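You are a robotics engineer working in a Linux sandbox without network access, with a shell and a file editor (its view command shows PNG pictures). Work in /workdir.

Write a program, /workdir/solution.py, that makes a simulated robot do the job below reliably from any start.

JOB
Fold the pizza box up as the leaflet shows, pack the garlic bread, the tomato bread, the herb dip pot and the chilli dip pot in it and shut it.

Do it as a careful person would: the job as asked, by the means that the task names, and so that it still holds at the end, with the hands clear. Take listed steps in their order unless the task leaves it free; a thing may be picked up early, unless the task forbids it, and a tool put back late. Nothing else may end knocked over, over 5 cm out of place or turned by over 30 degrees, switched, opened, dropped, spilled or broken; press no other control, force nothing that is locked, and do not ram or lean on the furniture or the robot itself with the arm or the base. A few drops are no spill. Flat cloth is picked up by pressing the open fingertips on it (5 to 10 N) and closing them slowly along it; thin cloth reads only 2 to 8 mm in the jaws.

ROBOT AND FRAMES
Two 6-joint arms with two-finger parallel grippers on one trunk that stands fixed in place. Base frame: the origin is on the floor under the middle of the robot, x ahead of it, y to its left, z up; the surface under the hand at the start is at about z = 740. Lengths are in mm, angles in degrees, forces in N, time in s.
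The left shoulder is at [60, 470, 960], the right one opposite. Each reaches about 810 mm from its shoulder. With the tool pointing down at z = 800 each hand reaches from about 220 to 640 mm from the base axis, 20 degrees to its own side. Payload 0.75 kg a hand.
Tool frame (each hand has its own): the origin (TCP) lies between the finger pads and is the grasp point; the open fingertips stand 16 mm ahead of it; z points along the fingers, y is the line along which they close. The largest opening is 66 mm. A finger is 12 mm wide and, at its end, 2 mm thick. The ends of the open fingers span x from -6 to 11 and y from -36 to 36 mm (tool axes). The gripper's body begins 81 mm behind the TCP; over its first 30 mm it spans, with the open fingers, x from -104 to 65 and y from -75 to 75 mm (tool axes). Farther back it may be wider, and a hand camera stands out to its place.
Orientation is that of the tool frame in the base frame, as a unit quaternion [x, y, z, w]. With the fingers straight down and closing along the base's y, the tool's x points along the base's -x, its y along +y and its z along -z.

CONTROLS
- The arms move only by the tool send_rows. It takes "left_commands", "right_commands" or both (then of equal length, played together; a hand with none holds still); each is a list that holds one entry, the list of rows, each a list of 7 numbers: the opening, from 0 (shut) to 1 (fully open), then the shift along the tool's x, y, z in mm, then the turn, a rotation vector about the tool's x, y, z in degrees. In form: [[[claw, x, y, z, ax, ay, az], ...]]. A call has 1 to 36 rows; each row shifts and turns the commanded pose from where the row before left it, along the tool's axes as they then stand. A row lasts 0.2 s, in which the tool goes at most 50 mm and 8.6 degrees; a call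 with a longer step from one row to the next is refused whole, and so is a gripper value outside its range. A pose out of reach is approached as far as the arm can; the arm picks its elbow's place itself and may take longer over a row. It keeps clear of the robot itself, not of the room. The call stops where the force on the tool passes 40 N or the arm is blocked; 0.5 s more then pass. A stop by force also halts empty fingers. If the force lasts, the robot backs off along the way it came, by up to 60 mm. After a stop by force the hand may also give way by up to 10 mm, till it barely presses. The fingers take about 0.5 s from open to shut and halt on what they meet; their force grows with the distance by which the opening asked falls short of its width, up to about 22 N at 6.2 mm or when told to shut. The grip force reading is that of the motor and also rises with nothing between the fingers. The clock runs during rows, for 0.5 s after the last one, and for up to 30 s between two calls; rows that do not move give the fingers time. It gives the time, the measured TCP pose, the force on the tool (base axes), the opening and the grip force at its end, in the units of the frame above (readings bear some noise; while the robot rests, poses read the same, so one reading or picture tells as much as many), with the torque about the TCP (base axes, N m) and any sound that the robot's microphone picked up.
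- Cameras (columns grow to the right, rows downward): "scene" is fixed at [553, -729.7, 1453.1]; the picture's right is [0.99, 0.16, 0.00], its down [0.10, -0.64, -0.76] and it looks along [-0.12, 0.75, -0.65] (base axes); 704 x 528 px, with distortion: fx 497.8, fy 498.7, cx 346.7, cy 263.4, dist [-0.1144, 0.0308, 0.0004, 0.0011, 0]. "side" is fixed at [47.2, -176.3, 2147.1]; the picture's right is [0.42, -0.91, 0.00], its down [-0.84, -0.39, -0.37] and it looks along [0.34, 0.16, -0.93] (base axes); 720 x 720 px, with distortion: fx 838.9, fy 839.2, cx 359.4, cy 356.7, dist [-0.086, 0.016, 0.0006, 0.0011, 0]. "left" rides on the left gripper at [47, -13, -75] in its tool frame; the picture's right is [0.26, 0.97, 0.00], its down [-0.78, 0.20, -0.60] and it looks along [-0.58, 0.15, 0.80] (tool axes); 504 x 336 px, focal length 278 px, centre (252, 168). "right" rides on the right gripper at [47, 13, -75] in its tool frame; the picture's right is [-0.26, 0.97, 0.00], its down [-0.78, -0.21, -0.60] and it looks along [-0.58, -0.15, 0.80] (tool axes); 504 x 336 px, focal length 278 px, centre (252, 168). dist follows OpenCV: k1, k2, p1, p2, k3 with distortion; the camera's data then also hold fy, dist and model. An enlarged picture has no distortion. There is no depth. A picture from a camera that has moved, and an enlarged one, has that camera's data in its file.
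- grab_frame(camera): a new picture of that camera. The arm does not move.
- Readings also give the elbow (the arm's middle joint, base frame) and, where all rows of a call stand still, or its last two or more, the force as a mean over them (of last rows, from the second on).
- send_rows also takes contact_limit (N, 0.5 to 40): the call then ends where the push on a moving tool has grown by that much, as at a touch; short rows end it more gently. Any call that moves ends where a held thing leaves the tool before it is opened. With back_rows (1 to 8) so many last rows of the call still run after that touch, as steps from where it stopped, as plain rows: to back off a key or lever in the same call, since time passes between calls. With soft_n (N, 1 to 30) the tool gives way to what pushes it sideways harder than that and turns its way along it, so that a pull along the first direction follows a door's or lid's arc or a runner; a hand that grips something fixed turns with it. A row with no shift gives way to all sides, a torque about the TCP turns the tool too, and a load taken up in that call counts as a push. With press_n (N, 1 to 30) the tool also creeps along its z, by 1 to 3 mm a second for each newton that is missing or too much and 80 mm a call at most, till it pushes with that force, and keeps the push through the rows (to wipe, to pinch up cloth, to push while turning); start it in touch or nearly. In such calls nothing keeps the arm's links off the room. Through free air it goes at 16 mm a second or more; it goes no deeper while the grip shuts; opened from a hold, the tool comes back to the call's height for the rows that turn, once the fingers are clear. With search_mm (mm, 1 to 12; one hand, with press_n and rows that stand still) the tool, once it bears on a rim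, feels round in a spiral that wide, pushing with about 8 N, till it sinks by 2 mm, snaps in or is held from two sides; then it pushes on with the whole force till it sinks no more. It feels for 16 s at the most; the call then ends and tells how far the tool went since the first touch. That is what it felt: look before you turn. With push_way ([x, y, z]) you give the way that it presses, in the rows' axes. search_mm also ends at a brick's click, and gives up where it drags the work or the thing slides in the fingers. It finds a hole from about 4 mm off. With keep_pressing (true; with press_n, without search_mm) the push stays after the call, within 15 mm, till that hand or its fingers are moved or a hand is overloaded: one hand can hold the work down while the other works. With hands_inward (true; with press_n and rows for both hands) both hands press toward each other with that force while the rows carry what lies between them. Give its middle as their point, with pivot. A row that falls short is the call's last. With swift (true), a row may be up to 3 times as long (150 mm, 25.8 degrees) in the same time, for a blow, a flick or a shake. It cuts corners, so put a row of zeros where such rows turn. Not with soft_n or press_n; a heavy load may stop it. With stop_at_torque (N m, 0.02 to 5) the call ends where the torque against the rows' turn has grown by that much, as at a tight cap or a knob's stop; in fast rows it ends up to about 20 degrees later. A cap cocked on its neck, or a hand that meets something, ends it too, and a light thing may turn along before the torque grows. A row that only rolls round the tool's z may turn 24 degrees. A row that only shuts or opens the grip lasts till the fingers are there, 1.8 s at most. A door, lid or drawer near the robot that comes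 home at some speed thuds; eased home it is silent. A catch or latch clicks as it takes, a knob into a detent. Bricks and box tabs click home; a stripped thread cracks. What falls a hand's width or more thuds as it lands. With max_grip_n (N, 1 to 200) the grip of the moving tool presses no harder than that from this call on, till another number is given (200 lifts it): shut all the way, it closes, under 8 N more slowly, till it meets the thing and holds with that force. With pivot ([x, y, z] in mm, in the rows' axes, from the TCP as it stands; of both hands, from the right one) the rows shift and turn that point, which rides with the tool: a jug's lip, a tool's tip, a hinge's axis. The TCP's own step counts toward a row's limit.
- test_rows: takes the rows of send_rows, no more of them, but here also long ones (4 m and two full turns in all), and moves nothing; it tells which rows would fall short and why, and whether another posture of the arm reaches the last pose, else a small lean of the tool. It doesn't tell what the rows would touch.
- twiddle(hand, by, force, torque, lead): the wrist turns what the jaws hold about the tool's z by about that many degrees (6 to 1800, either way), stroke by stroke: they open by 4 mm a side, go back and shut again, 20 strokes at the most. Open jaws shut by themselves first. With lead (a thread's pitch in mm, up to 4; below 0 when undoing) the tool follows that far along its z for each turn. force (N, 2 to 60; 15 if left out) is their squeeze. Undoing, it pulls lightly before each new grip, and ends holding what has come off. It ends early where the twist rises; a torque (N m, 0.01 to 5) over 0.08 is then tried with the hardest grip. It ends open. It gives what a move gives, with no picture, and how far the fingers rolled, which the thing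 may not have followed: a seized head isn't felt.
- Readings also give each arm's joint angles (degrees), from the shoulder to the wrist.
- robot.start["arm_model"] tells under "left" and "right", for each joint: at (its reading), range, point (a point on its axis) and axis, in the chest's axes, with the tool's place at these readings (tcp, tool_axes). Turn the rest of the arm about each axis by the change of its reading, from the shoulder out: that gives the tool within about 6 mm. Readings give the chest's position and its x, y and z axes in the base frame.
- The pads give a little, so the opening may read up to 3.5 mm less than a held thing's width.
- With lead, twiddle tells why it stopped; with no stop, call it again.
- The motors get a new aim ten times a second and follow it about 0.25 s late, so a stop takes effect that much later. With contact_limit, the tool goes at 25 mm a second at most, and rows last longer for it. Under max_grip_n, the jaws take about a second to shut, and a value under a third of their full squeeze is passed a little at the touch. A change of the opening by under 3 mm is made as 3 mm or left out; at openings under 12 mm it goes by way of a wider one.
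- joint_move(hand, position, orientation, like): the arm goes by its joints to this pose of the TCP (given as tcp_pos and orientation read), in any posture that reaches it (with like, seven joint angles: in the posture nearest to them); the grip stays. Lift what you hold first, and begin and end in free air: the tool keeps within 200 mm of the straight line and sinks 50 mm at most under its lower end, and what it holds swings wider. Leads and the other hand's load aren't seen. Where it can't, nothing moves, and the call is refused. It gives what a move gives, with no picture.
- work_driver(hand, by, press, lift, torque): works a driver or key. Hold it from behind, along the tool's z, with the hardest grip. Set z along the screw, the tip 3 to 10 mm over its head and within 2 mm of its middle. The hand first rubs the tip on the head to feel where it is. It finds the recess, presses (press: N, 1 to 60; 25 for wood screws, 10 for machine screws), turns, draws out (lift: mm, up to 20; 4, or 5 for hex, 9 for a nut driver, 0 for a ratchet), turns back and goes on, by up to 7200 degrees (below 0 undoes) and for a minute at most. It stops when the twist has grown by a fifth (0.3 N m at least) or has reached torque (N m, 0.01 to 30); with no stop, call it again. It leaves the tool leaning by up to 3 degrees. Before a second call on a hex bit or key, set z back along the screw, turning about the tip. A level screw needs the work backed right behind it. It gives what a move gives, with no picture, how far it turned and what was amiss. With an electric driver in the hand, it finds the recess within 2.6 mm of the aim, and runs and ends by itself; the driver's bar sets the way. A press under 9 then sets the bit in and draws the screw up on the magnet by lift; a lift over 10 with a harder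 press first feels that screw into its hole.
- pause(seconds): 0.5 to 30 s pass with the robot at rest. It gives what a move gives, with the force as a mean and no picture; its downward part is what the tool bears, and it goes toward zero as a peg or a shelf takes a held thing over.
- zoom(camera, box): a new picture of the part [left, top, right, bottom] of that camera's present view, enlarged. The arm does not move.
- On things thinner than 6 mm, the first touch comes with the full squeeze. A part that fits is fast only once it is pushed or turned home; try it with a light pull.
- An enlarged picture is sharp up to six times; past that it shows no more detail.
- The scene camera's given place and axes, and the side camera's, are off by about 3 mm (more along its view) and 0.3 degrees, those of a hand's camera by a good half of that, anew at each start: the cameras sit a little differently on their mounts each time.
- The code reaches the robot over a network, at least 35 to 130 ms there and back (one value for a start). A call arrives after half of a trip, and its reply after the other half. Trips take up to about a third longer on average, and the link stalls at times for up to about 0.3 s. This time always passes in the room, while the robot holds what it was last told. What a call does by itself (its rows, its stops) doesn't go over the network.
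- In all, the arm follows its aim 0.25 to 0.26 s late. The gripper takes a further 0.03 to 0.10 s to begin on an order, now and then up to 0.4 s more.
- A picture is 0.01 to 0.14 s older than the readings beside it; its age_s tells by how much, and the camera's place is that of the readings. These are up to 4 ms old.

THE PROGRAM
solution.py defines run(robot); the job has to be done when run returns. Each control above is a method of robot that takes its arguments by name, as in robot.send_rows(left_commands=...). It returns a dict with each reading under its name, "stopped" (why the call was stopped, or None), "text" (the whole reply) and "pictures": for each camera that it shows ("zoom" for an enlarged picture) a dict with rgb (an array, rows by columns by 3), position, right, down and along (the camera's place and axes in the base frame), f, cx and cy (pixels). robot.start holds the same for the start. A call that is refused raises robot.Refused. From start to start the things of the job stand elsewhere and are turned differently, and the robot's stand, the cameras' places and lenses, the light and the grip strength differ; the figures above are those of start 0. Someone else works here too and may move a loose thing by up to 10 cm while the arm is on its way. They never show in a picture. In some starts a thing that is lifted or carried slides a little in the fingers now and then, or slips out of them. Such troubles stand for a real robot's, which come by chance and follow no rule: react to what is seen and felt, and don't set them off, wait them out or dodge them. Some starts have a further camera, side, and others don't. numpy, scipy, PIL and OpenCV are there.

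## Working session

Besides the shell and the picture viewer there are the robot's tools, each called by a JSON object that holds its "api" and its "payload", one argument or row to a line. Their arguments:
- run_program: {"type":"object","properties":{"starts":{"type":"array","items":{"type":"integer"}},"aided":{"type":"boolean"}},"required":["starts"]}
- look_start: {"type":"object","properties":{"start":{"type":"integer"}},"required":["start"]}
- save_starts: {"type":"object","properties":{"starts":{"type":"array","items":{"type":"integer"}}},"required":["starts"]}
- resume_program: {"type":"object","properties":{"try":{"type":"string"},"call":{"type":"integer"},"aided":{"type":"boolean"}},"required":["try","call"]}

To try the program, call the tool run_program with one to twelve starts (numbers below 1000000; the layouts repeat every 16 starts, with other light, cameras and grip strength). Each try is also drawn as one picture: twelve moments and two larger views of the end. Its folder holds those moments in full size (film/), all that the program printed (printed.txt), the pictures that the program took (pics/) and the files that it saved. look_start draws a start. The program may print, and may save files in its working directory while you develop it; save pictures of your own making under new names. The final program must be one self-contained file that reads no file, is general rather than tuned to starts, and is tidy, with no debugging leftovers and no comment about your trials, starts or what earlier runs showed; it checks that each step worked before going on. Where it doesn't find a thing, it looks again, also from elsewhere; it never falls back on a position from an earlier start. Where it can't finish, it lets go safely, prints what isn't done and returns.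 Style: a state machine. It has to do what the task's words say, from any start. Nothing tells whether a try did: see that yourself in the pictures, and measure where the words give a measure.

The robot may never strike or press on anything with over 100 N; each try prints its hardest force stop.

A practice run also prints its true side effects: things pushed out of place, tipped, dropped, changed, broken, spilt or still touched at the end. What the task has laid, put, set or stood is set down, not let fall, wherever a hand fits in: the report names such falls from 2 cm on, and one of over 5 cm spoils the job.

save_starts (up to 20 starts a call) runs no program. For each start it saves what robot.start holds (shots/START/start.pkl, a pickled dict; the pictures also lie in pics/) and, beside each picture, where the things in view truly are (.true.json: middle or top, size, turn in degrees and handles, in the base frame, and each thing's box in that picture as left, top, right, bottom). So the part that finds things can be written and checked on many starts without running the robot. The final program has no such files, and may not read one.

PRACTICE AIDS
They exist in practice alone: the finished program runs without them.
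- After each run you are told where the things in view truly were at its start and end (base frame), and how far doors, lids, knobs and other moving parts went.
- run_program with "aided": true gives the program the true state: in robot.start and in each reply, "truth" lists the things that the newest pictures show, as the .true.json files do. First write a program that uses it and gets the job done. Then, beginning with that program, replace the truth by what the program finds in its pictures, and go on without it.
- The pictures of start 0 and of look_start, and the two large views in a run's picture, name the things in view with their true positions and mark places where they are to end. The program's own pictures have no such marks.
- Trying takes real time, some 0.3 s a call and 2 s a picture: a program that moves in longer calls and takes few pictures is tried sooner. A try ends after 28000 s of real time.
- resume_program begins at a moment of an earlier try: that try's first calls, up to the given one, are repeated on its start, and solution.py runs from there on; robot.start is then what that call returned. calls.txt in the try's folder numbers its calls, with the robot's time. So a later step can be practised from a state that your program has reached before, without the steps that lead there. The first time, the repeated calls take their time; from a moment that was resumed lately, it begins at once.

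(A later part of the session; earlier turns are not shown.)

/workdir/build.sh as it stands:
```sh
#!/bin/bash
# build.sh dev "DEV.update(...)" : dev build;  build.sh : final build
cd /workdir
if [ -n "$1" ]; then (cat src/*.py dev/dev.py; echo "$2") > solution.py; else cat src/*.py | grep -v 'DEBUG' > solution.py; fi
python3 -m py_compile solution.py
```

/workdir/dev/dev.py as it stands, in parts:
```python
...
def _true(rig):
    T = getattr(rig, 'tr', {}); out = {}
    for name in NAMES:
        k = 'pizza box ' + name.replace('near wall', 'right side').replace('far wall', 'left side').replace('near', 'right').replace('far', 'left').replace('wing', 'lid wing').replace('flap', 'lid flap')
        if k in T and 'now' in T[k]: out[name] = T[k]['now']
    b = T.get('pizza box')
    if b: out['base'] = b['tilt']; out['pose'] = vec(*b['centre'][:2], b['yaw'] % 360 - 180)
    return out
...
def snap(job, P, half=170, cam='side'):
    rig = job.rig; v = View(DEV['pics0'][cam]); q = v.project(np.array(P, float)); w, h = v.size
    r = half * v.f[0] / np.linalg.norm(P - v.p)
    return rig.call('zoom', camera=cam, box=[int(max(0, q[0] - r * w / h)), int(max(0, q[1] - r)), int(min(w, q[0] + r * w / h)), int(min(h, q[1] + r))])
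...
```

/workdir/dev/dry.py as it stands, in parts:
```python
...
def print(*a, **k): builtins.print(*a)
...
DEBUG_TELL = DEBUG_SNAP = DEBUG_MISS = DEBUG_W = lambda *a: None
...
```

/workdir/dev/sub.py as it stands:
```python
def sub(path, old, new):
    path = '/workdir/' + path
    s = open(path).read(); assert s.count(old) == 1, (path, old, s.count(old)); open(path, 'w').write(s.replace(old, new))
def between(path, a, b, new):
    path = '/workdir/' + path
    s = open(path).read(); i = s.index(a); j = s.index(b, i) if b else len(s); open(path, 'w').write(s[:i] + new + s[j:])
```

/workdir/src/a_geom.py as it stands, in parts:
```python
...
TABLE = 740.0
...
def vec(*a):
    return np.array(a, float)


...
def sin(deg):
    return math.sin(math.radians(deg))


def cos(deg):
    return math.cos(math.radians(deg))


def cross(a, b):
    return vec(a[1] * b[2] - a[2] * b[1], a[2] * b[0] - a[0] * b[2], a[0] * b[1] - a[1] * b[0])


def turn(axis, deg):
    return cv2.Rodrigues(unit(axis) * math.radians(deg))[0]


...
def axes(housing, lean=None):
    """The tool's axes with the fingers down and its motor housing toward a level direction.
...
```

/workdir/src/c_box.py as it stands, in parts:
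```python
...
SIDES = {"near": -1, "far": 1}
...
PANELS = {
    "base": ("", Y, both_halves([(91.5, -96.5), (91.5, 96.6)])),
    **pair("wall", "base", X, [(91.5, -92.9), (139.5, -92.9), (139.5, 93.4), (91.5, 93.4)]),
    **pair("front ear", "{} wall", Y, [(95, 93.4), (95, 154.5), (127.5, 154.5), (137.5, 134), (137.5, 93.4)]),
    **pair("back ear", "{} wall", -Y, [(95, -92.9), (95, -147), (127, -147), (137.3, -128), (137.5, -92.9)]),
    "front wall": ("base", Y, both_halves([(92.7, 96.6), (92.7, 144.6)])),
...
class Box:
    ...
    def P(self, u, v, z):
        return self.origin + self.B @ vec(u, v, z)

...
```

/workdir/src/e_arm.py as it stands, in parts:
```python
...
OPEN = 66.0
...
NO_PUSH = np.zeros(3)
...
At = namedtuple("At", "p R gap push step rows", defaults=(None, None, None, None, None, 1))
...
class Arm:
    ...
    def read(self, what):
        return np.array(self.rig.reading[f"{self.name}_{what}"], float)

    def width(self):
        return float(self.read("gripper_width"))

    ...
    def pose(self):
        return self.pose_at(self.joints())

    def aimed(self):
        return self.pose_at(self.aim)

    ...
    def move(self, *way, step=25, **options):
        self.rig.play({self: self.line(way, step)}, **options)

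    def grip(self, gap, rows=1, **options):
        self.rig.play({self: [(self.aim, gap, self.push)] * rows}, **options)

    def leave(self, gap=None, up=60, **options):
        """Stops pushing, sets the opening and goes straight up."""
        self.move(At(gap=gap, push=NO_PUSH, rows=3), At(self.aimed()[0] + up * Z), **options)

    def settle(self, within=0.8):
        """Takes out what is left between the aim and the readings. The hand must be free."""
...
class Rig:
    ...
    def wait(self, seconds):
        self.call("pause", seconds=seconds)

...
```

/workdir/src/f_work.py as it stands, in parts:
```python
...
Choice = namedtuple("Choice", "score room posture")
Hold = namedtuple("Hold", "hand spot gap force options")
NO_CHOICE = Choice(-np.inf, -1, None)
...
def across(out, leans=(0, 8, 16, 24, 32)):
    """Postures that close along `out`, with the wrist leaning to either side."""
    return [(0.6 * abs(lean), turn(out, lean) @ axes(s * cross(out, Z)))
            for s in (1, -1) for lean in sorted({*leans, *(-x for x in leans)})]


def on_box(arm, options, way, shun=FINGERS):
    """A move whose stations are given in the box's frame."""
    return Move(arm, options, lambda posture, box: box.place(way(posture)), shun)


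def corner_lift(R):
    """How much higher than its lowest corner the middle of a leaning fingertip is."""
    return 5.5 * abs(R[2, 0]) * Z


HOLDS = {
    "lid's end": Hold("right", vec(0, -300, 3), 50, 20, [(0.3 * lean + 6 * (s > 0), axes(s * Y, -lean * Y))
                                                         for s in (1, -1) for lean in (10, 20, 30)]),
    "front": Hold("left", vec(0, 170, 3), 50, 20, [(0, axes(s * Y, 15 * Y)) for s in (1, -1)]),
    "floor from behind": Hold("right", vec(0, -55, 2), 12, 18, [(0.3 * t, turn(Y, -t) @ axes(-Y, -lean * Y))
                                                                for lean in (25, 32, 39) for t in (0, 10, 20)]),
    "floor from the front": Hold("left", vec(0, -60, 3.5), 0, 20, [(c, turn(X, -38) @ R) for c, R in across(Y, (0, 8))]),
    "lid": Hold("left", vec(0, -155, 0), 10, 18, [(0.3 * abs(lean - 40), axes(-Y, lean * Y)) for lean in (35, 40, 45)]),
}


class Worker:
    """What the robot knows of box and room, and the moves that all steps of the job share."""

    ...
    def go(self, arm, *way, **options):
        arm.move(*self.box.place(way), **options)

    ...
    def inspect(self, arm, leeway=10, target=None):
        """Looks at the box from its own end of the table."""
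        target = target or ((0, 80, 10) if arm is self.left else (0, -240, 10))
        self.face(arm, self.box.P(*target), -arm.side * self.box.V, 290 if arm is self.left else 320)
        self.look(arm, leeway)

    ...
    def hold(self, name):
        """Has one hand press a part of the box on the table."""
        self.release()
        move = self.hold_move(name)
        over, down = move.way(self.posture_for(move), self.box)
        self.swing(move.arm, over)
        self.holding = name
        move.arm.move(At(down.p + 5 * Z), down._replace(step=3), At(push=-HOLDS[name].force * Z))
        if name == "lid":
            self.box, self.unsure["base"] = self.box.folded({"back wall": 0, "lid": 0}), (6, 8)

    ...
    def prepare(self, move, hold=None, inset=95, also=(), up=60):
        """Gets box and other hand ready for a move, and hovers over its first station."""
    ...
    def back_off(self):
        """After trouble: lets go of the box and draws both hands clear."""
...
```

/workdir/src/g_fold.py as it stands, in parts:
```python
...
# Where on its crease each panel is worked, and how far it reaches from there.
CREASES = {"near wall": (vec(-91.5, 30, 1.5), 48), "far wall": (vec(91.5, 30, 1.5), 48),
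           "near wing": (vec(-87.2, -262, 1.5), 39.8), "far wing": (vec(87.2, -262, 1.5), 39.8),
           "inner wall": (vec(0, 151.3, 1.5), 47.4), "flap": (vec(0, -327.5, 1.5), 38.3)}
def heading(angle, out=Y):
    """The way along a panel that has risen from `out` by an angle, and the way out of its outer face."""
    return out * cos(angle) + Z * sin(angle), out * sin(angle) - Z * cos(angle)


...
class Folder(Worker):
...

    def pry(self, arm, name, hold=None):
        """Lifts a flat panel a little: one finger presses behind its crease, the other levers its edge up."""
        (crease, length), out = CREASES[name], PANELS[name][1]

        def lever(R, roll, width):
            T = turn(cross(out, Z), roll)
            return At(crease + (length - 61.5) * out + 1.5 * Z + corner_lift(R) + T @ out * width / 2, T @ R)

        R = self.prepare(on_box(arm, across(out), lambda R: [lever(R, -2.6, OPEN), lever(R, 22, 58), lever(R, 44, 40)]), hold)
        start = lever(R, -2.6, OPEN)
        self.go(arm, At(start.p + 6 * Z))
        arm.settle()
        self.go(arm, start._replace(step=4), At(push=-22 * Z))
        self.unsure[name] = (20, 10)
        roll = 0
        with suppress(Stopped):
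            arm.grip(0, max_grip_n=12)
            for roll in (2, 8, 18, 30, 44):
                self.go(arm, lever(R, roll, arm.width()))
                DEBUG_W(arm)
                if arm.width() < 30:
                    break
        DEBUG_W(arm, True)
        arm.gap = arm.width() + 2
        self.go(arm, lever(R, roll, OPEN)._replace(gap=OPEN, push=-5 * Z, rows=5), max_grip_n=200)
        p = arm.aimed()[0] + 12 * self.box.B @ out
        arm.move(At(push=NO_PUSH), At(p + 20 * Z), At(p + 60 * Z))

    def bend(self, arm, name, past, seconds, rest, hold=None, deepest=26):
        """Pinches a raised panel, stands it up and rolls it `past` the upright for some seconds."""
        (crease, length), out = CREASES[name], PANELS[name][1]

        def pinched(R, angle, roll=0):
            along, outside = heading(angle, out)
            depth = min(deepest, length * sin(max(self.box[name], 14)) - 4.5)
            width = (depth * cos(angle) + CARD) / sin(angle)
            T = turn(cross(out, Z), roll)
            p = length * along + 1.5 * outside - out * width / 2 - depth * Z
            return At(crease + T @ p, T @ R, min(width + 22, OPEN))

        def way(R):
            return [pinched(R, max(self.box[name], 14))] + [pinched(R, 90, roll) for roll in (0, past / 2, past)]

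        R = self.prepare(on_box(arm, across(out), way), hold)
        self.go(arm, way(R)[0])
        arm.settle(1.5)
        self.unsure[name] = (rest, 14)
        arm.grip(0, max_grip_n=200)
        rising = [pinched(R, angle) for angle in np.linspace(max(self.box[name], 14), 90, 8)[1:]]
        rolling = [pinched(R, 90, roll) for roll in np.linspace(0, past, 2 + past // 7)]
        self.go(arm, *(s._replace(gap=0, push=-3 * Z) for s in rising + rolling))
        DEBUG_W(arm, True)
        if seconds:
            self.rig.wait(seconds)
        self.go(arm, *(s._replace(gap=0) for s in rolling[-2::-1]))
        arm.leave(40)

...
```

{"api": "resume_program", "payload": {
  "try": "072_start0",
  "call": 335,
  "aided": true
}}

```text
start 0: the program ran to its end; ended at 925 s after 89 calls; force stops 0; side effects: pizza lid is still touched; picture: runs/075_start0/film.png
truly, at the start (base frame, mm): pizza box middle [421.0, 93.0, 741.0], turned 170.0 degrees; garlic bread middle [545.0, 350.0, 750.0], turned -57.0 degrees; pizza box inside top [421.0, 91.0, 743.0], turned 170.0 degrees; tomato bread middle [670.0, 433.0, 750.0], turned -63.0 degrees; herb dip pot middle [491.0, -306.0, 751.0], turned -114.0 degrees; chilli dip pot middle [623.0, -308.0, 751.0], turned -76.0 degrees; pizza box right front ear middle [328.0, 233.0, 741.0], turned to -0.0 degrees (shut 90.0, open 0.0); pizza box front wall middle [441.0, 212.0, 741.0], turned to -0.0 degrees (shut 90.0, open 0.0); pizza box wall top middle [446.0, 239.0, 741.0], turned to -0.0 degrees (shut 90.0, open 0.0); pizza box inner wall middle [450.0, 265.0, 741.0], turned to 0.0 degrees (shut 90.0, open 0.0); pizza box right side middle [307.0, 112.0, 741.0], turned to 0.0 degrees (shut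 90.0, open 0.0); pizza box lid middle [382.0, -140.0, 741.0], turned to 0.0 degrees (shut 90.0, open 0.0); pizza box right lid wing middle [277.0, -126.0, 741.0], turned to 0.0 degrees (shut 90.0, open 0.0); pizza box back wall middle [401.0, -26.0, 741.0], turned to -0.0 degrees (shut 90.0, open 0.0); pizza box right back ear middle [287.0, -7.0, 741.0], turned to 0.0 degrees (shut 90.0, open 0.0); pizza box lid flap middle [364.0, -250.0, 741.0], turned to 0.0 degrees (shut 90.0, open 0.0)
truly, at the end (base frame, mm): pizza box middle [390.0, 125.0, 742.0], turned -180.0 degrees; garlic bread middle [545.0, 350.0, 750.0], turned -57.0 degrees; pizza box inside top [390.0, 124.0, 743.0], turned -180.0 degrees; tomato bread middle [670.0, 433.0, 750.0], turned -63.0 degrees; herb dip pot middle [491.0, -306.0, 751.0], turned -114.0 degrees; chilli dip pot middle [623.0, -308.0, 751.0], turned -76.0 degrees; pizza box back wall middle [390.0, 5.0, 741.0], turned to 0.1 degrees (shut 90.0, open 0.0); pizza box lid middle [391.0, -111.0, 741.0], turned to 0.1 degrees (shut 90.0, open 0.0); pizza box left back ear middle [455.0, 32.0, 766.0], turned to 89.3 degrees (shut 90.0, open 0.0); pizza box right back ear middle [326.0, 31.0, 765.0], turned to 89.2 degrees (shut 90.0, open 0.0); pizza box left lid wing middle [497.0, -113.0, 742.0], turned to 0.4 degrees (shut 90.0, open 0.0); pizza box right lid wing middle [285.0, -115.0, 742.0], turned to 0.2 degrees (shut 90.0, open 0.0); pizza box left side middle [482.0, 126.0, 766.0], turned to 88.9 degrees (shut 90.0, open 0.0); pizza box right side middle [299.0, 125.0, 766.0], turned to 91.5 degrees (shut 90.0, open 0.0); pizza box lid flap middle [392.0, -220.0, 750.0], turned to 25.0 degrees (shut 90.0, open 0.0);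 pump barrel middle [405.0, -382.0, 794.0], turned -90.0 degrees
truly, parts that move: pizza box right front ear turns from 90 (shut) to 0 (open) degrees: -0 at the start, -0 to 90.7 on the way, 89.6 at the end; pizza box front wall turns from 90 (shut) to 0 (open) degrees: -0 at the start, -0 to 90.5 on the way, 89.4 at the end; pizza box wall top turns from 90 (shut) to 0 (open) degrees: -0 at the start, -0 to 96.7 on the way, 84.3 at the end; pizza box inner wall turns from 90 (shut) to 0 (open) degrees: 0 at the start, 0 to 104.9 on the way, 94.8 at the end; pizza box right side turns from 90 (shut) to 0 (open) degrees: 0 at the start, 0 to 91.6 on the way, 91.5 at the end; pizza box lid turns from 90 (shut) to 0 (open) degrees: 0 at the start, -0.2 to 8 on the way, 0.1 at the end; pizza box right lid wing turns from 90 (shut) to 0 (open) degrees: 0 at the start, 0 to 0.2 on the way, 0.2 at the end; pizza box back wall turns from 90 (shut) to 0 (open) degrees: -0 at the start, -0.2 to 81.6 on the way, 0.1 at the end
HALT
```

```bash
cd /workdir && cat $(ls -d runs/* | tail -1)/log.txt
```

```text
== lock_front @335 t=747 real=0
  look 337 l 0.96/26 [382.2 112.   -1.2] err [ 3.2  3.  -0.2] 
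341 rolled [379. 109.  -2.] nW 90 fW 90 nFE 90 fFE 90 nBE 88 fBE 90 FW 88 WT 96 IW 56 | p[ 0.2 90.2 19.4] d[0.2 5.  0. ] w31.9 F[-1. -0.  4.]
344 squeezed [379. 109.  -2.] nW 89 fW 89 nFE 90 fFE 90 nBE 88 fBE 90 FW 90 WT 75 IW 105 | p[-1.5 94.7 23.2] d[-1.5  1.2  4.2] w8.4 F[-8.  8. 10.]
   posture right 9 4
  >> 354 heard: click, click
356 pressed [385. 105.  -1.] nW 92 fW 89 nFE 90 fFE 90 nBE 88 fBE 90 FW 90 WT 81 IW 100 | p[-62.  103.8  55.6] d[-7.   1.8 -2.4] w0.0 F[-2.  6. 34.]
359 opened [385. 105.  -1.] nW 92 fW 89 nFE 90 fFE 90 nBE 88 fBE 90 FW 90 WT 82 IW 96 | p[-62.1 103.5  55.4] d[-7.1  1.5 -2.6] w0.0 F[-2.  6. 34.]
  look 363 l 0.89/140 [400.7 103.4  -0.5] err [ 2.7  0.4 -0.5] FW 85/90 WT 84/83 IW 127/96
  look 366 l 0.84/107 [400.4 104.4  -0.5] err [ 2.4  1.4 -0.5] 
   miss [ 1.5 -0.8  0.7] F [ 2.9 -2.7 15.7]
== raise_lid @370 t=819 real=54
  look 374 r 1.00/32 [397.9 105.5  -0.5] err [-0.1  2.5 -0.5] 
   w 60.8 60.2 57.1 47.6 36.7 36.7
  look 390 r 0.96/211 [398.3 104.3  -0.5] err [ 0.3  1.3 -0.5] flap 25
== raise_lid @390 t=857 real=79
slide [398.3 104.3  -0.5] to [395. 125.   0.]
  look 394 l 0.98/50 [399.4 105.2  -0.6] err [ 1.4  2.2 -0.6] 
   pinch the front wall 8.7
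  look 401 l 0.94/144 [396.  123.2  -0. ] err [ 3.   2.2 -0. ] 
  look 405 r 1.00/41 [393.1 123.6  -0.2] err [ 0.1  2.6 -0.2] 
   pinch the flap 2.2
  snap 415 lid up [390. 118.  -1.] tip 0 fW 89 FW 89 WT 84 IW 95 BW 81 lid 8 flap -12
   pinch the flap 4.2
  look 424 r 0.99/200 [390.7 126.4   0.2] err [0.7 1.4 0.2] tip 0/0 flap 27/25
== fold_wings @424 t=925 real=125
HALT
```

```bash
cd /workdir && cp -r src backup/src_075 && python3 - <<'EOF'
exec(open('dev/sub.py').read())
between('src/g_fold.py', '    def pry(self, arm, name, hold=None):', '    def bend(self', '''    def pry(self, arm, name, end, hold):
        """Raises a flat panel: a fingertip bears on its cut edge and carries that edge up along its arc."""
        (crease, length), out = CREASES[name], PANELS[name][1]
        T = turn(cross(out, Z), -6)
        reach = HOLDS[hold].spot - crease - length * out
        aside = (reach / -(reach @ out) + out) * [1, 1, 0]

        def bearing(R, angle, force=0, clear=0):
            along, outside = heading(angle, out)
            tip = crease + (length + clear) * along + 1.5 * outside + corner_lift(R)
            return At(tip - T @ out * OPEN / 2, T @ R, OPEN, force * (aside * cos(angle) - along))

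        first = max(self.box[name], 0)
        R = self.prepare(on_box(arm, across(out), lambda R: [bearing(R, first, clear=7), bearing(R, 45), bearing(R, end)]), hold)
        start, biting = bearing(R, 0, clear=7), bearing(R, 0, 14)
        self.go(arm, At(start.p + 6 * Z))
        arm.settle()
        self.unsure[name] = (0.6 * end - 10, 18)
        self.go(arm, start._replace(step=4), At(push=-8 * Z), biting._replace(push=biting.push - 8 * Z, rows=5), At(rows=2))
        DEBUG_TELL(self, "biting", arm, crease)
        self.go(arm, *(bearing(R, angle, 14) for angle in np.linspace(3, end, end // 4)))
        DEBUG_TELL(self, "carried", arm, crease)
        self.rig.wait(6)
        self.go(arm, *(bearing(R, end * k, 14 * k - 7) for k in (0.9, 0.8, 0.7, 0.6)), bearing(R, end * 0.6, clear=14))
        arm.leave(up=45)

''')
sub('src/g_fold.py', '''CREASES = {"near wall": (vec(-91.5, 30, 1.5), 48), "far wall": (vec(91.5, 30, 1.5), 48),
           "near wing": (vec(-87.2, -262, 1.5), 39.8), "far wing": (vec(87.2, -262, 1.5), 39.8),''',
'''CREASES = {"near wall": (vec(-91.5, 10, 1.5), 48), "far wall": (vec(91.5, 10, 1.5), 48),
           "near wing": (vec(-87.2, -215, 1.5), 39.8), "far wing": (vec(87.2, -215, 1.5), 39.8),''')
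sub('src/f_work.py', '''axes(-Y, lean * Y)) for lean in (35, 40, 45)]),
}
''', '''axes(-Y, lean * Y)) for lean in (35, 40, 45)]),
}
# A side panel is pushed toward a hand that holds the box on the side across from it.
HOLDS.update({f"across from {side} {panel}": HOLDS[name]._replace(spot=HOLDS[name].spot - 48 * s * X + shift * Y)
              for side, s in SIDES.items() for panel, name, shift in (("wall", "floor from behind", 8), ("wing", "lid", -3))})
''')
sub('src/f_work.py', '''        if name == "lid":
            self.box, self.unsure["base"]''', '''        if HOLDS[name].spot[1] == HOLDS[name].spot[1] < -140 and move.arm is self.left:
            self.box, self.unsure["base"]''')
sub('src/f_work.py', '''        if HOLDS[name].spot[1] == HOLDS[name].spot[1] < -140 and move.arm is self.left:''', '''        if HOLDS[name].flattens:''')
sub('src/f_work.py', '''            if name == "lid":''', '''            if HOLDS[name].flattens:''')
sub('src/f_work.py', '''Hold = namedtuple("Hold", "hand spot gap force options")''', '''Hold = namedtuple("Hold", "hand spot gap force options flattens", defaults=(False,))''')
sub('src/f_work.py', '''for lean in (35, 40, 45)]),''', '''for lean in (35, 40, 45)], True),''')
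sub('src/f_work.py', '''for lean in (25, 32, 39) for t in (0, 10, 20)]),''', '''for lean in (25, 32, 39) for t in (0, 10, 20)]),''')
EOF
cat > exp/x5.py <<'EOF'
def ex(job):
    for arm, name, end, hold in ((job.left, 'near wall', 88, 'across from near wall'), (job.left, 'far wall', 88, 'across from far wall'),
                                 (job.left, 'inner wall', 60, 'floor from behind'), (job.right, 'flap', 60, 'floor from the front'),
                                 (job.right, 'near wing', 88, 'across from near wing'), (job.right, 'far wing', 88, 'across from far wing')):
        print('PRY', name)
        try:
            job.pry(arm, name, end, hold); job.inspect(arm, 15)
        except Trouble as e:
            print('trouble', e); job.back_off()
EOF
./build.sh dev "$(cat exp/x5.py)
DEV.update(exp=ex, resume=('072_start3', 60))"; cat dev/dry.py
```

```text
"""dry run of the planning from a saved state: dry.py run call [until]"""
import sys, os, glob, time
os.makedirs('/tmp/dry', exist_ok=True); os.chdir('/tmp/dry')
__name__ = 'devmod'
for f in sorted(glob.glob('/workdir/src/*.py')) + ['/workdir/dev/dev.py']: exec(compile(open(f).read(), f, 'exec'))
def print(*a, **k): builtins.print(*a)
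DEV.update(resume=(sys.argv[1], int(sys.argv[2])), until=(sys.argv[3:] or [None])[0], max_trouble=0)
class Robot:
    class Refused(Exception): pass
    start = dict(time_s=0)
def call(self, control, **kw):
    self.n += 1
    if control == 'send_rows':
        for k, v in kw.items():
            if k.endswith('commands'):
                rows = np.array(v[0]); assert len(rows) <= 36 and np.linalg.norm(rows[:, 1:4], axis=1).max() <= 50 and np.linalg.norm(rows[:, 4:], axis=1).max() <= 8.6
        self.reading['time_s'] += 0.2 * len(rows) + 0.5
    return dict(stopped=None, text='')
Rig.call = call
Arm.joints = lambda self: self.aim
def width(self):
    st = [f.name for f in traceback.extract_stack()]
    return self.gap if self.gap > 0 else 45 if 'pack' in st and 'slide_box' not in st else 50 if 'pry' in st else 8
Arm.width = width
Arm.read = lambda self, what: np.zeros(3)
def look(self, arm, leeway=4):
    self.rig.n += 1; self.box = self.box.folded({k: v[0] for k, v in self.unsure.items()}); self.unsure = {}
Worker.look = look
Job.find_thing = lambda self, *a: True
_tabs = Folder.press_tabs_home
Folder.press_tabs_home = lambda self: _tabs(self) or True
DEBUG_TELL = DEBUG_SNAP = DEBUG_MISS = DEBUG_W = lambda *a: None
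def DEBUG_STATE(job, state):
    print(f"== {state} @{job.rig.n} t={job.rig.reading['time_s']:.0f} cpu={time.time() - DEV['t0']:.0f}", job.box.state[:3])
    if state == DEV['until']: raise _Halt
if os.environ.get('EXTRA'): exec(open(os.environ['EXTRA']).read())
run(Robot())
```

{"api": "resume_program", "payload": {
  "try": "072_start3",
  "call": 60,
  "aided": true
}}

```text
start 3: the program ran to its end; ended at 488 s after 174 calls; force stops 0; side effects: pizza lid is still touched; picture: runs/076_start3/film.png
truly, at the start (base frame, mm): pizza box middle [485.0, 182.0, 741.0], turned -176.0 degrees; garlic bread middle [350.0, 481.0, 750.0], turned -114.0 degrees; pizza box inside top [486.0, 181.0, 743.0], turned -176.0 degrees; tomato bread middle [637.0, 473.0, 750.0], turned -93.0 degrees; herb dip pot middle [395.0, -296.0, 751.0], turned -83.0 degrees; chilli dip pot middle [642.0, -185.0, 751.0], turned -112.0 degrees; pizza box right lid wing middle [396.0, -64.0, 741.0], turned to 0.0 degrees (shut 90.0, open 0.0); pizza box right back ear middle [378.0, 54.0, 741.0], turned to 0.0 degrees (shut 90.0, open 0.0); pizza box lid middle [502.0, -54.0, 741.0], turned to 0.0 degrees (shut 90.0, open 0.0); pizza box lid flap middle [509.0, -164.0, 741.0], turned to 0.0 degrees (shut 90.0, open 0.0); pizza box back wall middle [494.0, 62.0, 741.0], turned to -0.0 degrees (shut 90.0, open 0.0); pizza box right front ear middle [362.0, 296.0, 741.0], turned to -0.0 degrees (shut 90.0, open 0.0); pizza box right side middle [370.0, 174.0, 741.0], turned to 0.0 degrees (shut 90.0, open 0.0); pizza box left lid wing middle [607.0, -49.0, 741.0], turned to 0.0 degrees (shut 90.0, open 0.0); pizza box front wall middle [477.0, 303.0, 741.0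], turned to -0.0 degrees (shut 90.0, open 0.0); pizza box wall top middle [475.0, 330.0, 741.0], turned to -0.0 degrees (shut 90.0, open 0.0)
truly, at the end (base frame, mm): pizza box middle [383.0, 124.0, 742.0], turned 175.0 degrees; garlic bread middle [350.0, 481.0, 750.0], turned -114.0 degrees; pizza box inside top [382.0, 123.0, 743.0], turned 175.0 degrees; tomato bread middle [637.0, 473.0, 750.0], turned -93.0 degrees; herb dip pot middle [395.0, -296.0, 751.0], turned -83.0 degrees; chilli dip pot middle [642.0, -185.0, 751.0], turned -112.0 degrees; pizza box back wall middle [371.0, 4.0, 741.0], turned to -0.2 degrees (shut 90.0, open 0.0); pizza box right back ear middle [256.0, 15.0, 742.0], turned to 0.3 degrees (shut 90.0, open 0.0); pizza box lid middle [361.0, -111.0, 741.0], turned to 0.2 degrees (shut 90.0, open 0.0); pizza box right lid wing middle [255.0, -104.0, 742.0], turned to 0.9 degrees (shut 90.0, open 0.0); pizza box right side middle [267.0, 135.0, 742.0], turned to 0.5 degrees (shut 90.0, open 0.0); pizza box left back ear middle [486.0, -6.0, 746.0], turned to 0.2 degrees (shut 90.0, open 0.0); pizza box left lid wing middle [466.0, -124.0, 742.0], turned to 0.0 degrees (shut 90.0, open 0.0); pizza box lid flap middle [350.0, -221.0, 742.0], turned to 0.5 degrees (shut 90.0, open 0.0); pump barrel middle [405.0, -382.0, 794.0], turned -90.0 degrees; pizza box left side middle [497.0, 114.0, 746.0], turned to 11.2 degrees (shut 90.0, open 0.0)
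truly, parts that move: pizza box right lid wing turns from 90 (shut) to 0 (open) degrees: 0 at the start, -0.1 to 14.8 on the way, 0.9 at the end; pizza box right back ear turns from 90 (shut) to 0 (open) degrees: 0 at the start, 0 to 0.4 on the way, 0.3 at the end; pizza box lid turns from 90 (shut) to 0 (open) degrees: 0 at the start, -0.2 to 1.8 on the way, 0.2 at the end; pizza box lid flap turns from 90 (shut) to 0 (open) degrees: 0 at the start, 0 to 0.5 on the way, 0.5 at the end; pizza box back wall turns from 90 (shut) to 0 (open) degrees: -0 at the start, -0.2 to 1.5 on the way, -0.2 at the end; pizza box right front ear turns from 90 (shut) to 0 (open) degrees: -0 at the start, -0 to 0.2 on the way, 0.2 at the end; pizza box right side turns from 90 (shut) to 0 (open) degrees: 0 at the start, 0 to 0.5 on the way, 0.5 at the end; pizza box left lid wing turns from 90 (shut) to 0 (open) degrees: 0 at the start, 0 to 0.5 on the way, 0 at the end
HALT
```

```bash
cd /workdir && cat $(ls -d runs/* | tail -1)/log.txt
```

```text
PRY near wall
slide [488.  184.9   3.8] to [420. 140.   0.]
  look 62 l 1.00/51 [487.9 184.8   3.8] err [ 2.9  2.8 -0.2] 
  look 68 l 0.97/210 [428.1 145.7   5.3] err [2.1 2.7 0.3] 
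slide [428.1 145.7   5.3] to [420. 140.   0.]
  look 70 l 0.97/59 [428.1 145.5   5.4] err [2.1 2.5 0.4] 
  look 74 r 0.90/46 [427.5 145.7   5.3] err [1.5 2.7 0.3] 
  look 82 l 0.97/212 [420.7 139.4   1.2] err [2.7 2.4 0.2] 
   posture right 8 6
  look 87 l 0.95/53 [421.3 139.1   1.5] err [2.3 1.1 0.5] 
94 biting [420. 138.   1.]  | p[-105.     8.2    3.5] d[ 1.6 -1.8  0.1] w66.1 F[-12.   8.   8.]
96 carried [421. 138.   1.]  | p[-73.3  23.3  35.5] d[-11.5  13.3 -17.4] w66.1 F[-4.  2.  1.]
  look 101 l 0.97/174 [423.1 140.4   1.2] err [2.1 2.4 0.2] nW -1/0
PRY far wall
slide [423.1 140.4   1.2] to [375. 155.   0.]
  look 105 l 0.97/62 [422.2 140.2   1.3] err [2.2 2.2 0.3] 
  look 111 l 0.97/201 [380.9 156.2   1.8] err [ 1.9  2.2 -0.2] 
  look 116 l 0.94/63 [381.2 155.5   1.7] err [ 2.2  1.5 -0.3] 
123 biting [379. 154.   2.]  | p[110.7   8.7   3.3] d[ 4.1 -1.3 -0.1] w66.1 F[17. -2. 12.]
125 carried [353. 166.  11.] fW 27 FW 1 | p[74.9 38.2 25.6] d[ 13.1  28.2 -27.3] w66.1 F[16. -1. -2.]
  look 130 l 0.94/133 [356.2 168.3  10.5] err [ 3.2  2.3 -0.5] fW 11/11
PRY inner wall
slide [356.2 168.3  10.5] to [375. 155.   0.]
  look 134 l 0.97/56 [357.7 168.3  10.5] err [ 1.7  2.3 -0.5] 
  look 138 r 0.90/47 [357.5 167.5  10.4] err [1.5 1.5 0.4] 
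  look 146 l 0.97/197 [374.9 152.9   1.7] err [ 2.9  1.9 -0.3] 
  look 151 l 0.95/42 [374.6 153.5   1.8] err [ 2.6  2.5 -0.2] 
155 biting [372. 151.   2.] fW 11 | p[  1.4 172.9   3.8] d[1.4 7.  0.4] w66.1 F[-7. 17. 15.]
157 carried [371. 149.   2.] fW 11 FW 7 WT 10 IW 9 | p[ -1.9 158.8  31.6] d[ -1.9  15.3 -13.6] w66.1 F[ 6. 10. -2.]
  look 162 l 0.96/154 [373.4 150.6   2.6] err [ 2.4  2.6 -0.4] IW 2/0
PRY flap
  look 168 r 1.00/37 [373.1 150.8   2.6] err [ 2.1  2.8 -0.4] 
175 biting [371. 148.   3.] fW 11 | p[   2.2 -338.2    4.3] d[ 2.2 -5.2  0.9] w66.1 F[-10. -20.  17.]
177 carried [371. 149.   2.] fW 11 BW 2 lid 2 | p[  -2.9 -330.8   18.2] d[ -2.9 -15.6 -19.2] w66.1 F[ 3. -7. -0.]
  look 182 r 0.96/200 [373.8 151.8   2.2] err [2.8 1.8 0.2] flap 3
PRY near wing
   posture right 10 0
  look 188 r 0.76/63 [373.6 152.4   2.4] err [1.6 3.4 0.4] tip 0/0
193 biting [372. 149.   2.] fW 11 | p[ -93.9 -215.4    0.3] d[ 0.3 -0.4 -3.1] w66.1 F[-14. -10.   6.]
195 carried [365. 146.   6.] tip 1 fW 11 lid 2 nWg 15 | p[ -86.8 -224.9   18.1] d[-29.5  -9.9 -26.6] w66.1 F[-12.  -6.  -3.]
  look 200 r 0.95/181 [368.6 150.8   5.6] err [ 1.6  1.8 -0.4] nWg -0/0
PRY far wing
slide [368.6 150.8   5.6] to [375. 140.   0.]
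  look 204 l 0.95/54 [368.7 151.1   5.9] err [ 1.7  2.1 -0.1] BW 0/-0 lid 0
  look 208 r 0.84/43 [368.6 152.2   5.7] err [ 1.6  3.2 -0.3] 
  look 216 l 0.96/197 [374.1 139.7   0.9] err [ 1.1  2.7 -0.1] 
   posture right 10 5
  look 220 r 1.00/60 [370.5 137.3   1.7] err [-3.5  2.3  0.7] tip 6/0
227 biting [374. 135.   1.] fW 11 nWg 1 | p[  98.3 -214.8    5. ] d[4.1 0.2 0.8] w66.1 F[16.  2. 11.]
229 carried [382. 124.  -5.] fW 11 nWg 1 | p[  45.5 -228.7   10.6] d[-11.8 -13.7 -34.8] w66.1 F[ 7.  5. -4.]
  look 234 r 0.89/156 [384.6 126.8  -5.5] err [ 1.6  2.8 -0.5] fWg 0/0
HALT
```

```bash
cd /workdir && cp backup/src_075/*.py src/ && cat > exp/x6.py <<'EOF'
def level_x(job, arm, name):
    (crease, length), out = CREASES[name], PANELS[name][1]
    def lever(R, roll):
        T = turn(cross(out, Z), roll)
        z = max(33 * sin(-roll) - 3, 33 * sin(roll))
        return At(crease + (length - 61.5 + 33) * out + (1.5 + z) * Z + corner_lift(R), T @ R)
    R = job.prepare(on_box(arm, across(out), lambda R: [lever(R, -2.6), lever(R, 22), lever(R, 44)]), None)
    start = lever(R, -7)
    job.go(arm, At(start.p + 6 * Z)); arm.settle()
    job.go(arm, start._replace(step=4), At(push=-20 * Z))
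    ax = job.box.B @ cross(out, Z); o = []
    for roll in (-7, -5.5, -4.5, -3.5, -2.5, -1.5, -0.5, 1, -1.5, -2.5, -3.5, -4.5, -6):
        job.go(arm, lever(R, roll))
        p, Rm = arm.pose(); y = Rm[:, 1] * np.sign(Rm[:, 1] @ job.box.B @ out)
        o.append(f"{roll}:({np.degrees(np.arcsin(y[2])):.1f} M{arm.read('wrist_torque') @ ax:.2f} F{arm.read('contact_force')[2]:.0f} z{p[2] - TABLE - corner_lift(R)[2]:.1f})")
    print(name, 'lean', round(np.degrees(np.arcsin(R[2, 0]))), *o)
    arm.leave()
def ex(job):
    for arm, name in ((job.left, 'near wall'), (job.left, 'far wall'), (job.left, 'inner wall'), (job.right, 'flap'), (job.right, 'near wing'), (job.right, 'far wing')):
        level_x(job, arm, name)
EOF
./build.sh dev "$(cat exp/x6.py)
DEV.update(exp=ex, resume=('072_start3', 60))"
```

```text
(no output)
```

{"api": "resume_program", "payload": {
  "try": "072_start3",
  "call": 60,
  "aided": true
}}

```text
start 3: the program ran to its end; ended at 309 s after 156 calls; force stops 0; side effects: none; picture: runs/077_start3/film.png
truly, at the start (base frame, mm): pizza box middle [485.0, 182.0, 741.0], turned -176.0 degrees; garlic bread middle [350.0, 481.0, 750.0], turned -114.0 degrees; pizza box inside top [486.0, 181.0, 743.0], turned -176.0 degrees; tomato bread middle [637.0, 473.0, 750.0], turned -93.0 degrees; herb dip pot middle [395.0, -296.0, 751.0], turned -83.0 degrees; chilli dip pot middle [642.0, -185.0, 751.0], turned -112.0 degrees; pizza box right lid wing middle [396.0, -64.0, 741.0], turned to 0.0 degrees (shut 90.0, open 0.0); pizza box right back ear middle [378.0, 54.0, 741.0], turned to 0.0 degrees (shut 90.0, open 0.0); pizza box lid middle [502.0, -54.0, 741.0], turned to 0.0 degrees (shut 90.0, open 0.0); pizza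 box lid flap middle [509.0, -164.0, 741.0], turned to 0.0 degrees (shut 90.0, open 0.0); pizza box back wall middle [494.0, 62.0, 741.0], turned to -0.0 degrees (shut 90.0, open 0.0); pizza box right front ear middle [362.0, 296.0, 741.0], turned to -0.0 degrees (shut 90.0, open 0.0); pizza box right side middle [370.0, 174.0, 741.0], turned to 0.0 degrees (shut 90.0, open 0.0); pizza box left lid wing middle [607.0, -49.0, 741.0], turned to 0.0 degrees (shut 90.0, open 0.0); pizza box front wall middle [477.0, 303.0, 741.0], turned to -0.0 degrees (shut 90.0, open 0.0); pizza box wall top middle [475.0, 330.0, 741.0], turned to -0.0 degrees (shut 90.0, open 0.0)
truly, at the end (base frame, mm): pizza box middle [382.0, 156.0, 742.0], turned -178.0 degrees; garlic bread middle [350.0, 481.0, 750.0], turned -114.0 degrees; pizza box inside top [382.0, 155.0, 743.0], turned -178.0 degrees; tomato bread middle [637.0, 473.0, 750.0], turned -93.0 degrees; herb dip pot middle [395.0, -296.0, 751.0], turned -83.0 degrees; chilli dip pot middle [642.0, -185.0, 751.0], turned -112.0 degrees; pizza box left lid wing middle [495.0, -80.0, 742.0], turned to 0.2 degrees (shut 90.0, open 0.0); pizza box lid middle [389.0, -80.0, 741.0], turned to 0.0 degrees (shut 90.0, open 0.0); pizza box lid flap middle [393.0, -191.0, 742.0], turned to 0.4 degrees (shut 90.0, open 0.0); pizza box left back ear middle [501.0, 40.0, 742.0], turned to 0.2 degrees (shut 90.0, open 0.0); pizza box back wall middle [386.0, 36.0, 742.0], turned to -0.0 degrees (shut 90.0, open 0.0); pizza box right lid wing middle [284.0, -86.0, 742.0], turned to 0.3 degrees (shut 90.0, open 0.0); pizza box right back ear middle [270.0, 33.0, 742.0], turned to 0.2 degrees (shut 90.0, open 0.0); pizza box left side middle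 [498.0, 160.0, 742.0], turned to 0.2 degrees (shut 90.0, open 0.0); pump barrel middle [405.0, -382.0, 794.0], turned -90.0 degrees; pizza box inner wall middle [377.0, 331.0, 742.0], turned to 0.0 degrees (shut 90.0, open 0.0)
truly, parts that move: pizza box right lid wing turns from 90 (shut) to 0 (open) degrees: 0 at the start, 0 to 0.3 on the way, 0.3 at the end; pizza box right back ear turns from 90 (shut) to 0 (open) degrees: 0 at the start, 0 to 0.2 on the way, 0.2 at the end; pizza box lid turns from 90 (shut) to 0 (open) degrees: 0 at the start, 0 to 0.1 on the way, 0 at the end; pizza box lid flap turns from 90 (shut) to 0 (open) degrees: 0 at the start, 0 to 0.4 on the way, 0.4 at the end; pizza box back wall turns from 90 (shut) to 0 (open) degrees: -0 at the start, -0.1 to 0.1 on the way, -0 at the end; pizza box right front ear turns from 90 (shut) to 0 (open) degrees: -0 at the start, -0 to -0 on the way, 0 at the end; pizza box right side turns from 90 (shut) to 0 (open) degrees: 0 at the start, 0 to 0.2 on the way, 0.2 at the end; pizza box left lid wing turns from 90 (shut) to 0 (open) degrees: 0 at the start, 0 to 0.2 on the way, 0.2 at the end
HALT
```

```bash
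cd /workdir && grep -v "^  look" $(ls -d runs/* | tail -1)/log.txt
```

```text
near wall lean 0 -7:(-6.8 M1.05 F28 z4.1) -5.5:(-5.5 M0.68 F24 z3.5) -4.5:(-4.4 M0.69 F24 z2.8) -3.5:(-3.5 M0.68 F23 z2.2) -2.5:(-2.4 M-0.15 F22 z1.8) -1.5:(-1.7 M-0.85 F21 z2.1) -0.5:(-0.7 M-0.82 F21 z2.6) 1:(0.8 M-0.77 F21 z3.3) -1.5:(-1.3 M-0.82 F27 z2.0) -2.5:(-2.1 M-0.85 F28 z1.5) -3.5:(-2.9 M1.12 F28 z1.8) -4.5:(-4.0 M1.08 F28 z2.3) -6:(-5.6 M1.10 F30 z3.6)
slide [487.9 183.1   4.1] to [420. 185.   0.]
far wall lean 0 -7:(-7.0 M0.66 F25 z4.5) -5.5:(-5.6 M0.69 F27 z3.4) -4.5:(-4.6 M0.69 F26 z2.8) -3.5:(-3.8 M0.68 F26 z2.6) -2.5:(-2.9 M0.74 F28 z1.9) -1.5:(-2.1 M-1.00 F26 z1.8) -0.5:(-1.0 M-1.00 F25 z2.5) 1:(0.4 M-1.02 F26 z3.3) -1.5:(-1.5 M-0.64 F23 z2.2) -2.5:(-2.8 M0.82 F24 z2.2) -3.5:(-3.6 M0.86 F23 z2.8) -4.5:(-4.6 M0.84 F22 z3.1) -6:(-5.6 M0.83 F23 z4.0)
inner wall lean 0 -7:(-6.7 M0.94 F28 z4.4) -5.5:(-5.4 M0.67 F24 z3.7) -4.5:(-4.1 M0.63 F22 z2.9) -3.5:(-3.3 M0.61 F21 z2.5) -2.5:(-2.2 M-0.52 F23 z1.8) -1.5:(-1.9 M-0.80 F22 z2.1) -0.5:(-0.8 M-1.05 F25 z2.5) 1:(0.7 M-0.79 F20 z3.6) -1.5:(-1.4 M-0.71 F22 z2.2) -2.5:(-2.3 M0.42 F28 z1.8) -3.5:(-2.9 M0.99 F28 z2.2) -4.5:(-4.0 M1.01 F27 z2.6) -6:(-5.7 M1.05 F29 z3.7)
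slide [426.  184.4   0.4] to [375. 155.   0.]
flap lean 0 -7:(-6.7 M0.92 F28 z4.7) -5.5:(-5.5 M0.57 F22 z4.0) -4.5:(-4.3 M0.60 F23 z3.4) -3.5:(-3.5 M0.59 F23 z2.9) -2.5:(-2.5 M-0.34 F23 z2.5) -1.5:(-1.8 M-0.96 F28 z2.7) -0.5:(-0.8 M-0.82 F23 z3.3) 1:(0.6 M-0.85 F23 z4.1) -1.5:(-1.2 M-0.83 F27 z2.8) -2.5:(-2.3 M-0.83 F28 z2.2) -3.5:(-2.7 M1.16 F29 z2.3) -4.5:(-3.9 M1.26 F31 z2.9) -6:(-5.6 M1.23 F31 z3.8)
near wing lean 0 -7:(-6.6 M-0.60 F18 z-0.1) -5.5:(-5.6 M-0.76 F20 z0.6) -4.5:(-4.5 M-0.76 F21 z1.2) -3.5:(-3.5 M-0.81 F23 z1.9) -2.5:(-2.6 M-0.87 F25 z2.4) -1.5:(-1.7 M-0.80 F24 z2.8) -0.5:(-0.8 M-0.87 F25 z3.3) 1:(0.8 M-0.86 F26 z4.0) -1.5:(-1.3 M-0.90 F30 z2.8) -2.5:(-2.4 M-0.89 F30 z2.2) -3.5:(-3.6 M-0.85 F28 z1.6) -4.5:(-4.6 M-0.84 F25 z1.0) -6:(-5.6 M-0.68 F21 z0.6)
   posture right 9 0
far wing lean 0 -7:(-7.1 M0.72 F24 z4.7) -5.5:(-5.3 M0.63 F24 z3.9) -4.5:(-4.7 M0.64 F24 z3.4) -3.5:(-3.5 M0.60 F24 z2.6) -2.5:(-2.4 M-0.28 F26 z2.1) -1.5:(-2.0 M-1.07 F25 z2.2) -0.5:(-1.0 M-1.04 F24 z2.7) 1:(0.6 M-1.07 F25 z3.7) -1.5:(-1.6 M-0.59 F22 z2.5) -2.5:(-2.5 M0.54 F23 z1.9) -3.5:(-3.2 M0.77 F22 z2.3) -4.5:(-4.2 M0.75 F22 z3.1) -6:(-5.7 M0.80 F23 z4.0)
HALT
```

```bash
cd /workdir && cat > exp/x3.py <<'EOF'
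def pry_x(job, arm, name, hold, N, P, H, rolls=(8, 18, 24, 30, 37, 44)):
    (crease, length), out = CREASES[name], PANELS[name][1]
    def lever(R, roll, width):
        T = turn(cross(out, Z), roll)
        return At(crease + (length - 61.5) * out + 1.5 * Z + corner_lift(R) + T @ out * width / 2, T @ R)
    R = job.prepare(on_box(arm, across(out), lambda R: [lever(R, -2.6, OPEN), lever(R, 22, 58), lever(R, 44, 40)]), hold)
    start = lever(R, -4, OPEN)
    job.go(arm, At(start.p + 7 * Z, start.R)); arm.settle()
    job.go(arm, At(start.p + 1.5 * Z, step=4), At(push=-P * Z))
    Ms = []
    for roll in np.arange(-3.4, 0.5, 0.6):
        Ms.append(round(arm.read('wrist_torque') @ job.box.B @ cross(out, Z), 2))
        if Ms[-1] < -0.3: break
        job.go(arm, lever(R, roll, OPEN))
    job.unsure[name] = (20, 10); o = []
    def st(tag):
        snap(job, job.box.P(*crease), 120, 'side'); T = _true(job.rig)
        if name not in T: snap(job, job.box.P(*crease), 120, 'scene'); T = _true(job.rig)
        F = arm.read('contact_force')
        o.append(f"{tag}:w{arm.width():.1f} a{T.get(name, -99):.0f} F{F[2]:.0f}" + (f" tip{T['base']:.0f}" if T.get('base', 0) > 1 else ''))
    with suppress(Stopped):
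        t = job.rig.reading['time_s']; arm.grip(0, max_grip_n=N); o.append(f"grip w{arm.width()} f{arm.read('finger_force')} {job.rig.reading['time_s'] - t:.1f}s")
        for roll in rolls:
            job.go(arm, lever(R, roll, arm.width())._replace(push=-P * Z - H * out)); st(roll)
            if arm.width() < 38: break
    p, T = arm.aimed(); arm.gap = arm.width() + 2
    arm.move(At(gap=min(arm.gap + 6, OPEN), push=NO_PUSH, rows=4), At(p - 25 * T[:, 2]), At(p - 25 * T[:, 2] + 45 * Z, gap=OPEN), max_grip_n=200)
    print('PRY', name, N, P, H, Ms, ' | '.join(o))
    job.inspect(arm, 25)
def ex(job):
    for arm, name, N in ((job.left, 'near wall', 12), (job.left, 'far wall', 9), (job.left, 'inner wall', 9), (job.right, 'flap', 7), (job.right, 'near wing', 9), (job.right, 'far wing', 12)):
        pry_x(job, arm, name, None, N, 21, 0)
EOF
./build.sh dev "$(cat exp/x3.py)
DEV.update(exp=ex, resume=('072_start3', 60))"
```

```text
(no output)
```

{"api": "resume_program", "payload": {
  "try": "072_start3",
  "call": 60,
  "aided": true
}}

```text
start 3: the program crashed; ended at 150 s after 28 calls; force stops 0; side effects: pizza lid is still touched; pizza flap is still touched; pizza right dust is still touched; pizza left back ear is still touched; picture: runs/078_start3/film.png
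truly, at the start (base frame, mm): pizza box middle [485.0, 182.0, 741.0], turned -176.0 degrees; garlic bread middle [350.0, 481.0, 750.0], turned -114.0 degrees; pizza box inside top [486.0, 181.0, 743.0], turned -176.0 degrees; tomato bread middle [637.0, 473.0, 750.0], turned -93.0 degrees; herb dip pot middle [395.0, -296.0, 751.0], turned -83.0 degrees; chilli dip pot middle [642.0, -185.0, 751.0], turned -112.0 degrees; pizza box right lid wing middle [396.0, -64.0, 741.0], turned to 0.0 degrees (shut 90.0, open 0.0); pizza box right back ear middle [378.0, 54.0, 741.0], turned to 0.0 degrees (shut 90.0, open 0.0); pizza box lid middle [502.0, -54.0, 741.0], turned to 0.0 degrees (shut 90.0, open 0.0); pizza box lid flap middle [509.0, -164.0, 741.0], turned to 0.0 degrees (shut 90.0, open 0.0); pizza box back wall middle [494.0, 62.0, 741.0], turned to -0.0 degrees (shut 90.0, open 0.0); pizza box right front ear middle [362.0, 296.0, 741.0], turned to -0.0 degrees (shut 90.0, open 0.0); pizza box right side middle [370.0, 174.0, 741.0], turned to 0.0 degrees (shut 90.0, open 0.0); pizza box left lid wing middle [607.0, -49.0, 741.0], turned to 0.0 degrees (shut 90.0, open 0.0); pizza box front wall middle [477.0, 303.0, 741.0], turned to -0.0 degrees (shut 90.0, open 0.0); pizza box wall top middle [475.0, 330.0, 741.0], turned to -0.0 degrees (shut 90.0, open 0.0)
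truly, at the end (base frame, mm): pizza box middle [324.0, 113.0, 801.0], turned 59.0 degrees; garlic bread middle [350.0, 481.0, 750.0], turned -114.0 degrees; pizza box inside top [323.0, 114.0, 803.0], turned 59.0 degrees; tomato bread middle [637.0, 473.0, 750.0], turned -93.0 degrees; herb dip pot middle [395.0, -296.0, 751.0], turned -83.0 degrees; chilli dip pot middle [642.0, -185.0, 751.0], turned -112.0 degrees; pizza box right back ear middle [287.0, 267.0, 851.0], turned to 0.0 degrees (shut 90.0, open 0.0); pizza box right side middle [385.0, 209.0, 810.0], turned to 23.5 degrees (shut 90.0, open 0.0); pump barrel middle [405.0, -492.0, 794.0], turned -90.0 degrees; pump plunger middle [405.0, -438.0, 811.0], turned -90.0 degrees; pump barrel middle [405.0, -382.0, 794.0], turned -90.0 degrees; pizza box right front ear middle [483.0, 150.0, 769.0], turned to 0.8 degrees (shut 90.0, open 0.0); pump plunger middle [405.0, -548.0, 811.0], turned -90.0 degrees; pizza box right lid wing middle [177.0, 324.0, 836.0], turned to -0.7 degrees (shut 90.0, open 0.0); pizza box back wall middle [225.0, 172.0, 836.0], turned to -15.2 degrees (shut 90.0, open 0.0); pizza box front wall middle [421.0, 55.0, 761.0], turned to 3.2 degrees (shut 90.0, open 0.0)
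truly, parts that move: pizza box right lid wing turns from 90 (shut) to 0 (open) degrees: 0 at the start, -0.9 to 0 on the way, -0.7 at the end; pizza box right back ear turns from 90 (shut) to 0 (open) degrees: 0 at the start, 0 to 0 on the way, 0 at the end; pizza box lid turns from 90 (shut) to 0 (open) degrees: 0 at the start, -13.7 to 0 on the way, -13.7 at the end; pizza box lid flap turns from 90 (shut) to 0 (open) degrees: 0 at the start, 0 to 0 on the way, 0 at the end; pizza box back wall turns from 90 (shut) to 0 (open) degrees: -0 at the start, -28 to 0.1 on the way, -15.2 at the end; pizza box right front ear turns from 90 (shut) to 0 (open) degrees: -0 at the start, -0 to 0.8 on the way, 0.8 at the end; pizza box right side turns from 90 (shut) to 0 (open) degrees: 0 at the start, 0 to 53.6 on the way, 23.5 at the end; pizza box left lid wing turns from 90 (shut) to 0 (open) degrees: 0 at the start, 0 to 0 on the way, -0 at the end
Traceback (most recent call last):
  File "solution.py", line 2085, in run
    try: _run(robot)
         ~~~~^^^^^^^
  File "solution.py", line 1958, in run
    state = DEBUG_START(job)
  File "solution.py", line 2060, in DEBUG_START
    if 'exp' in DEV: DEV['exp'](job); raise _Halt
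                     ~~~~~~~~~~^^^^^
  File "solution.py", line 2119, in ex
    pry_x(job, arm, name, None, N, 21, 0)
    ~~~~~^^^^^^^^^^^^^^^^^^^^^^^^^^^^^^^^
  File "solution.py", line 2116, in pry_x
    job.inspect(arm, 25)
    ~~~~~~~~~~~^^^^^^^^^
  File "solution.py", line 1205, in inspect
    self.face(arm, self.box.P(*target), -arm.side * self.box.V, 290 if arm is self.left else 320)
    ~~~~~~~~~^^^^^^^^^^^^^^^^^^^^^^^^^^^^^^^^^^^^^^^^^^^^^^^^^^^^^^^^^^^^^^^^^^^^^^^^^^^^^^^^^^^^
  File "solution.py", line 1200, in face
    self.swing(arm, way(self.posture_for(move), self.box)[0])
    ~~~~~~~~~~^^^^^^^^^^^^^^^^^^^^^^^^^^^^^^^^^^^^^^^^^^^^^^^
  File "solution.py", line 1094, in swing
    self.rig.play({arm: path + arm.line([At(goal.p)], start=path[-1])})
    ~~~~~~~~~~~~~^^^^^^^^^^^^^^^^^^^^^^^^^^^^^^^^^^^^^^^^^^^^^^^^^^^^^^
  File "solution.py", line 965, in play
    raise Stopped(stopped)
<run_path>.Stopped: stopped in row 30 (left hand): the arm was blocked (hand on something outside); the commanded pose is now the measured one
```

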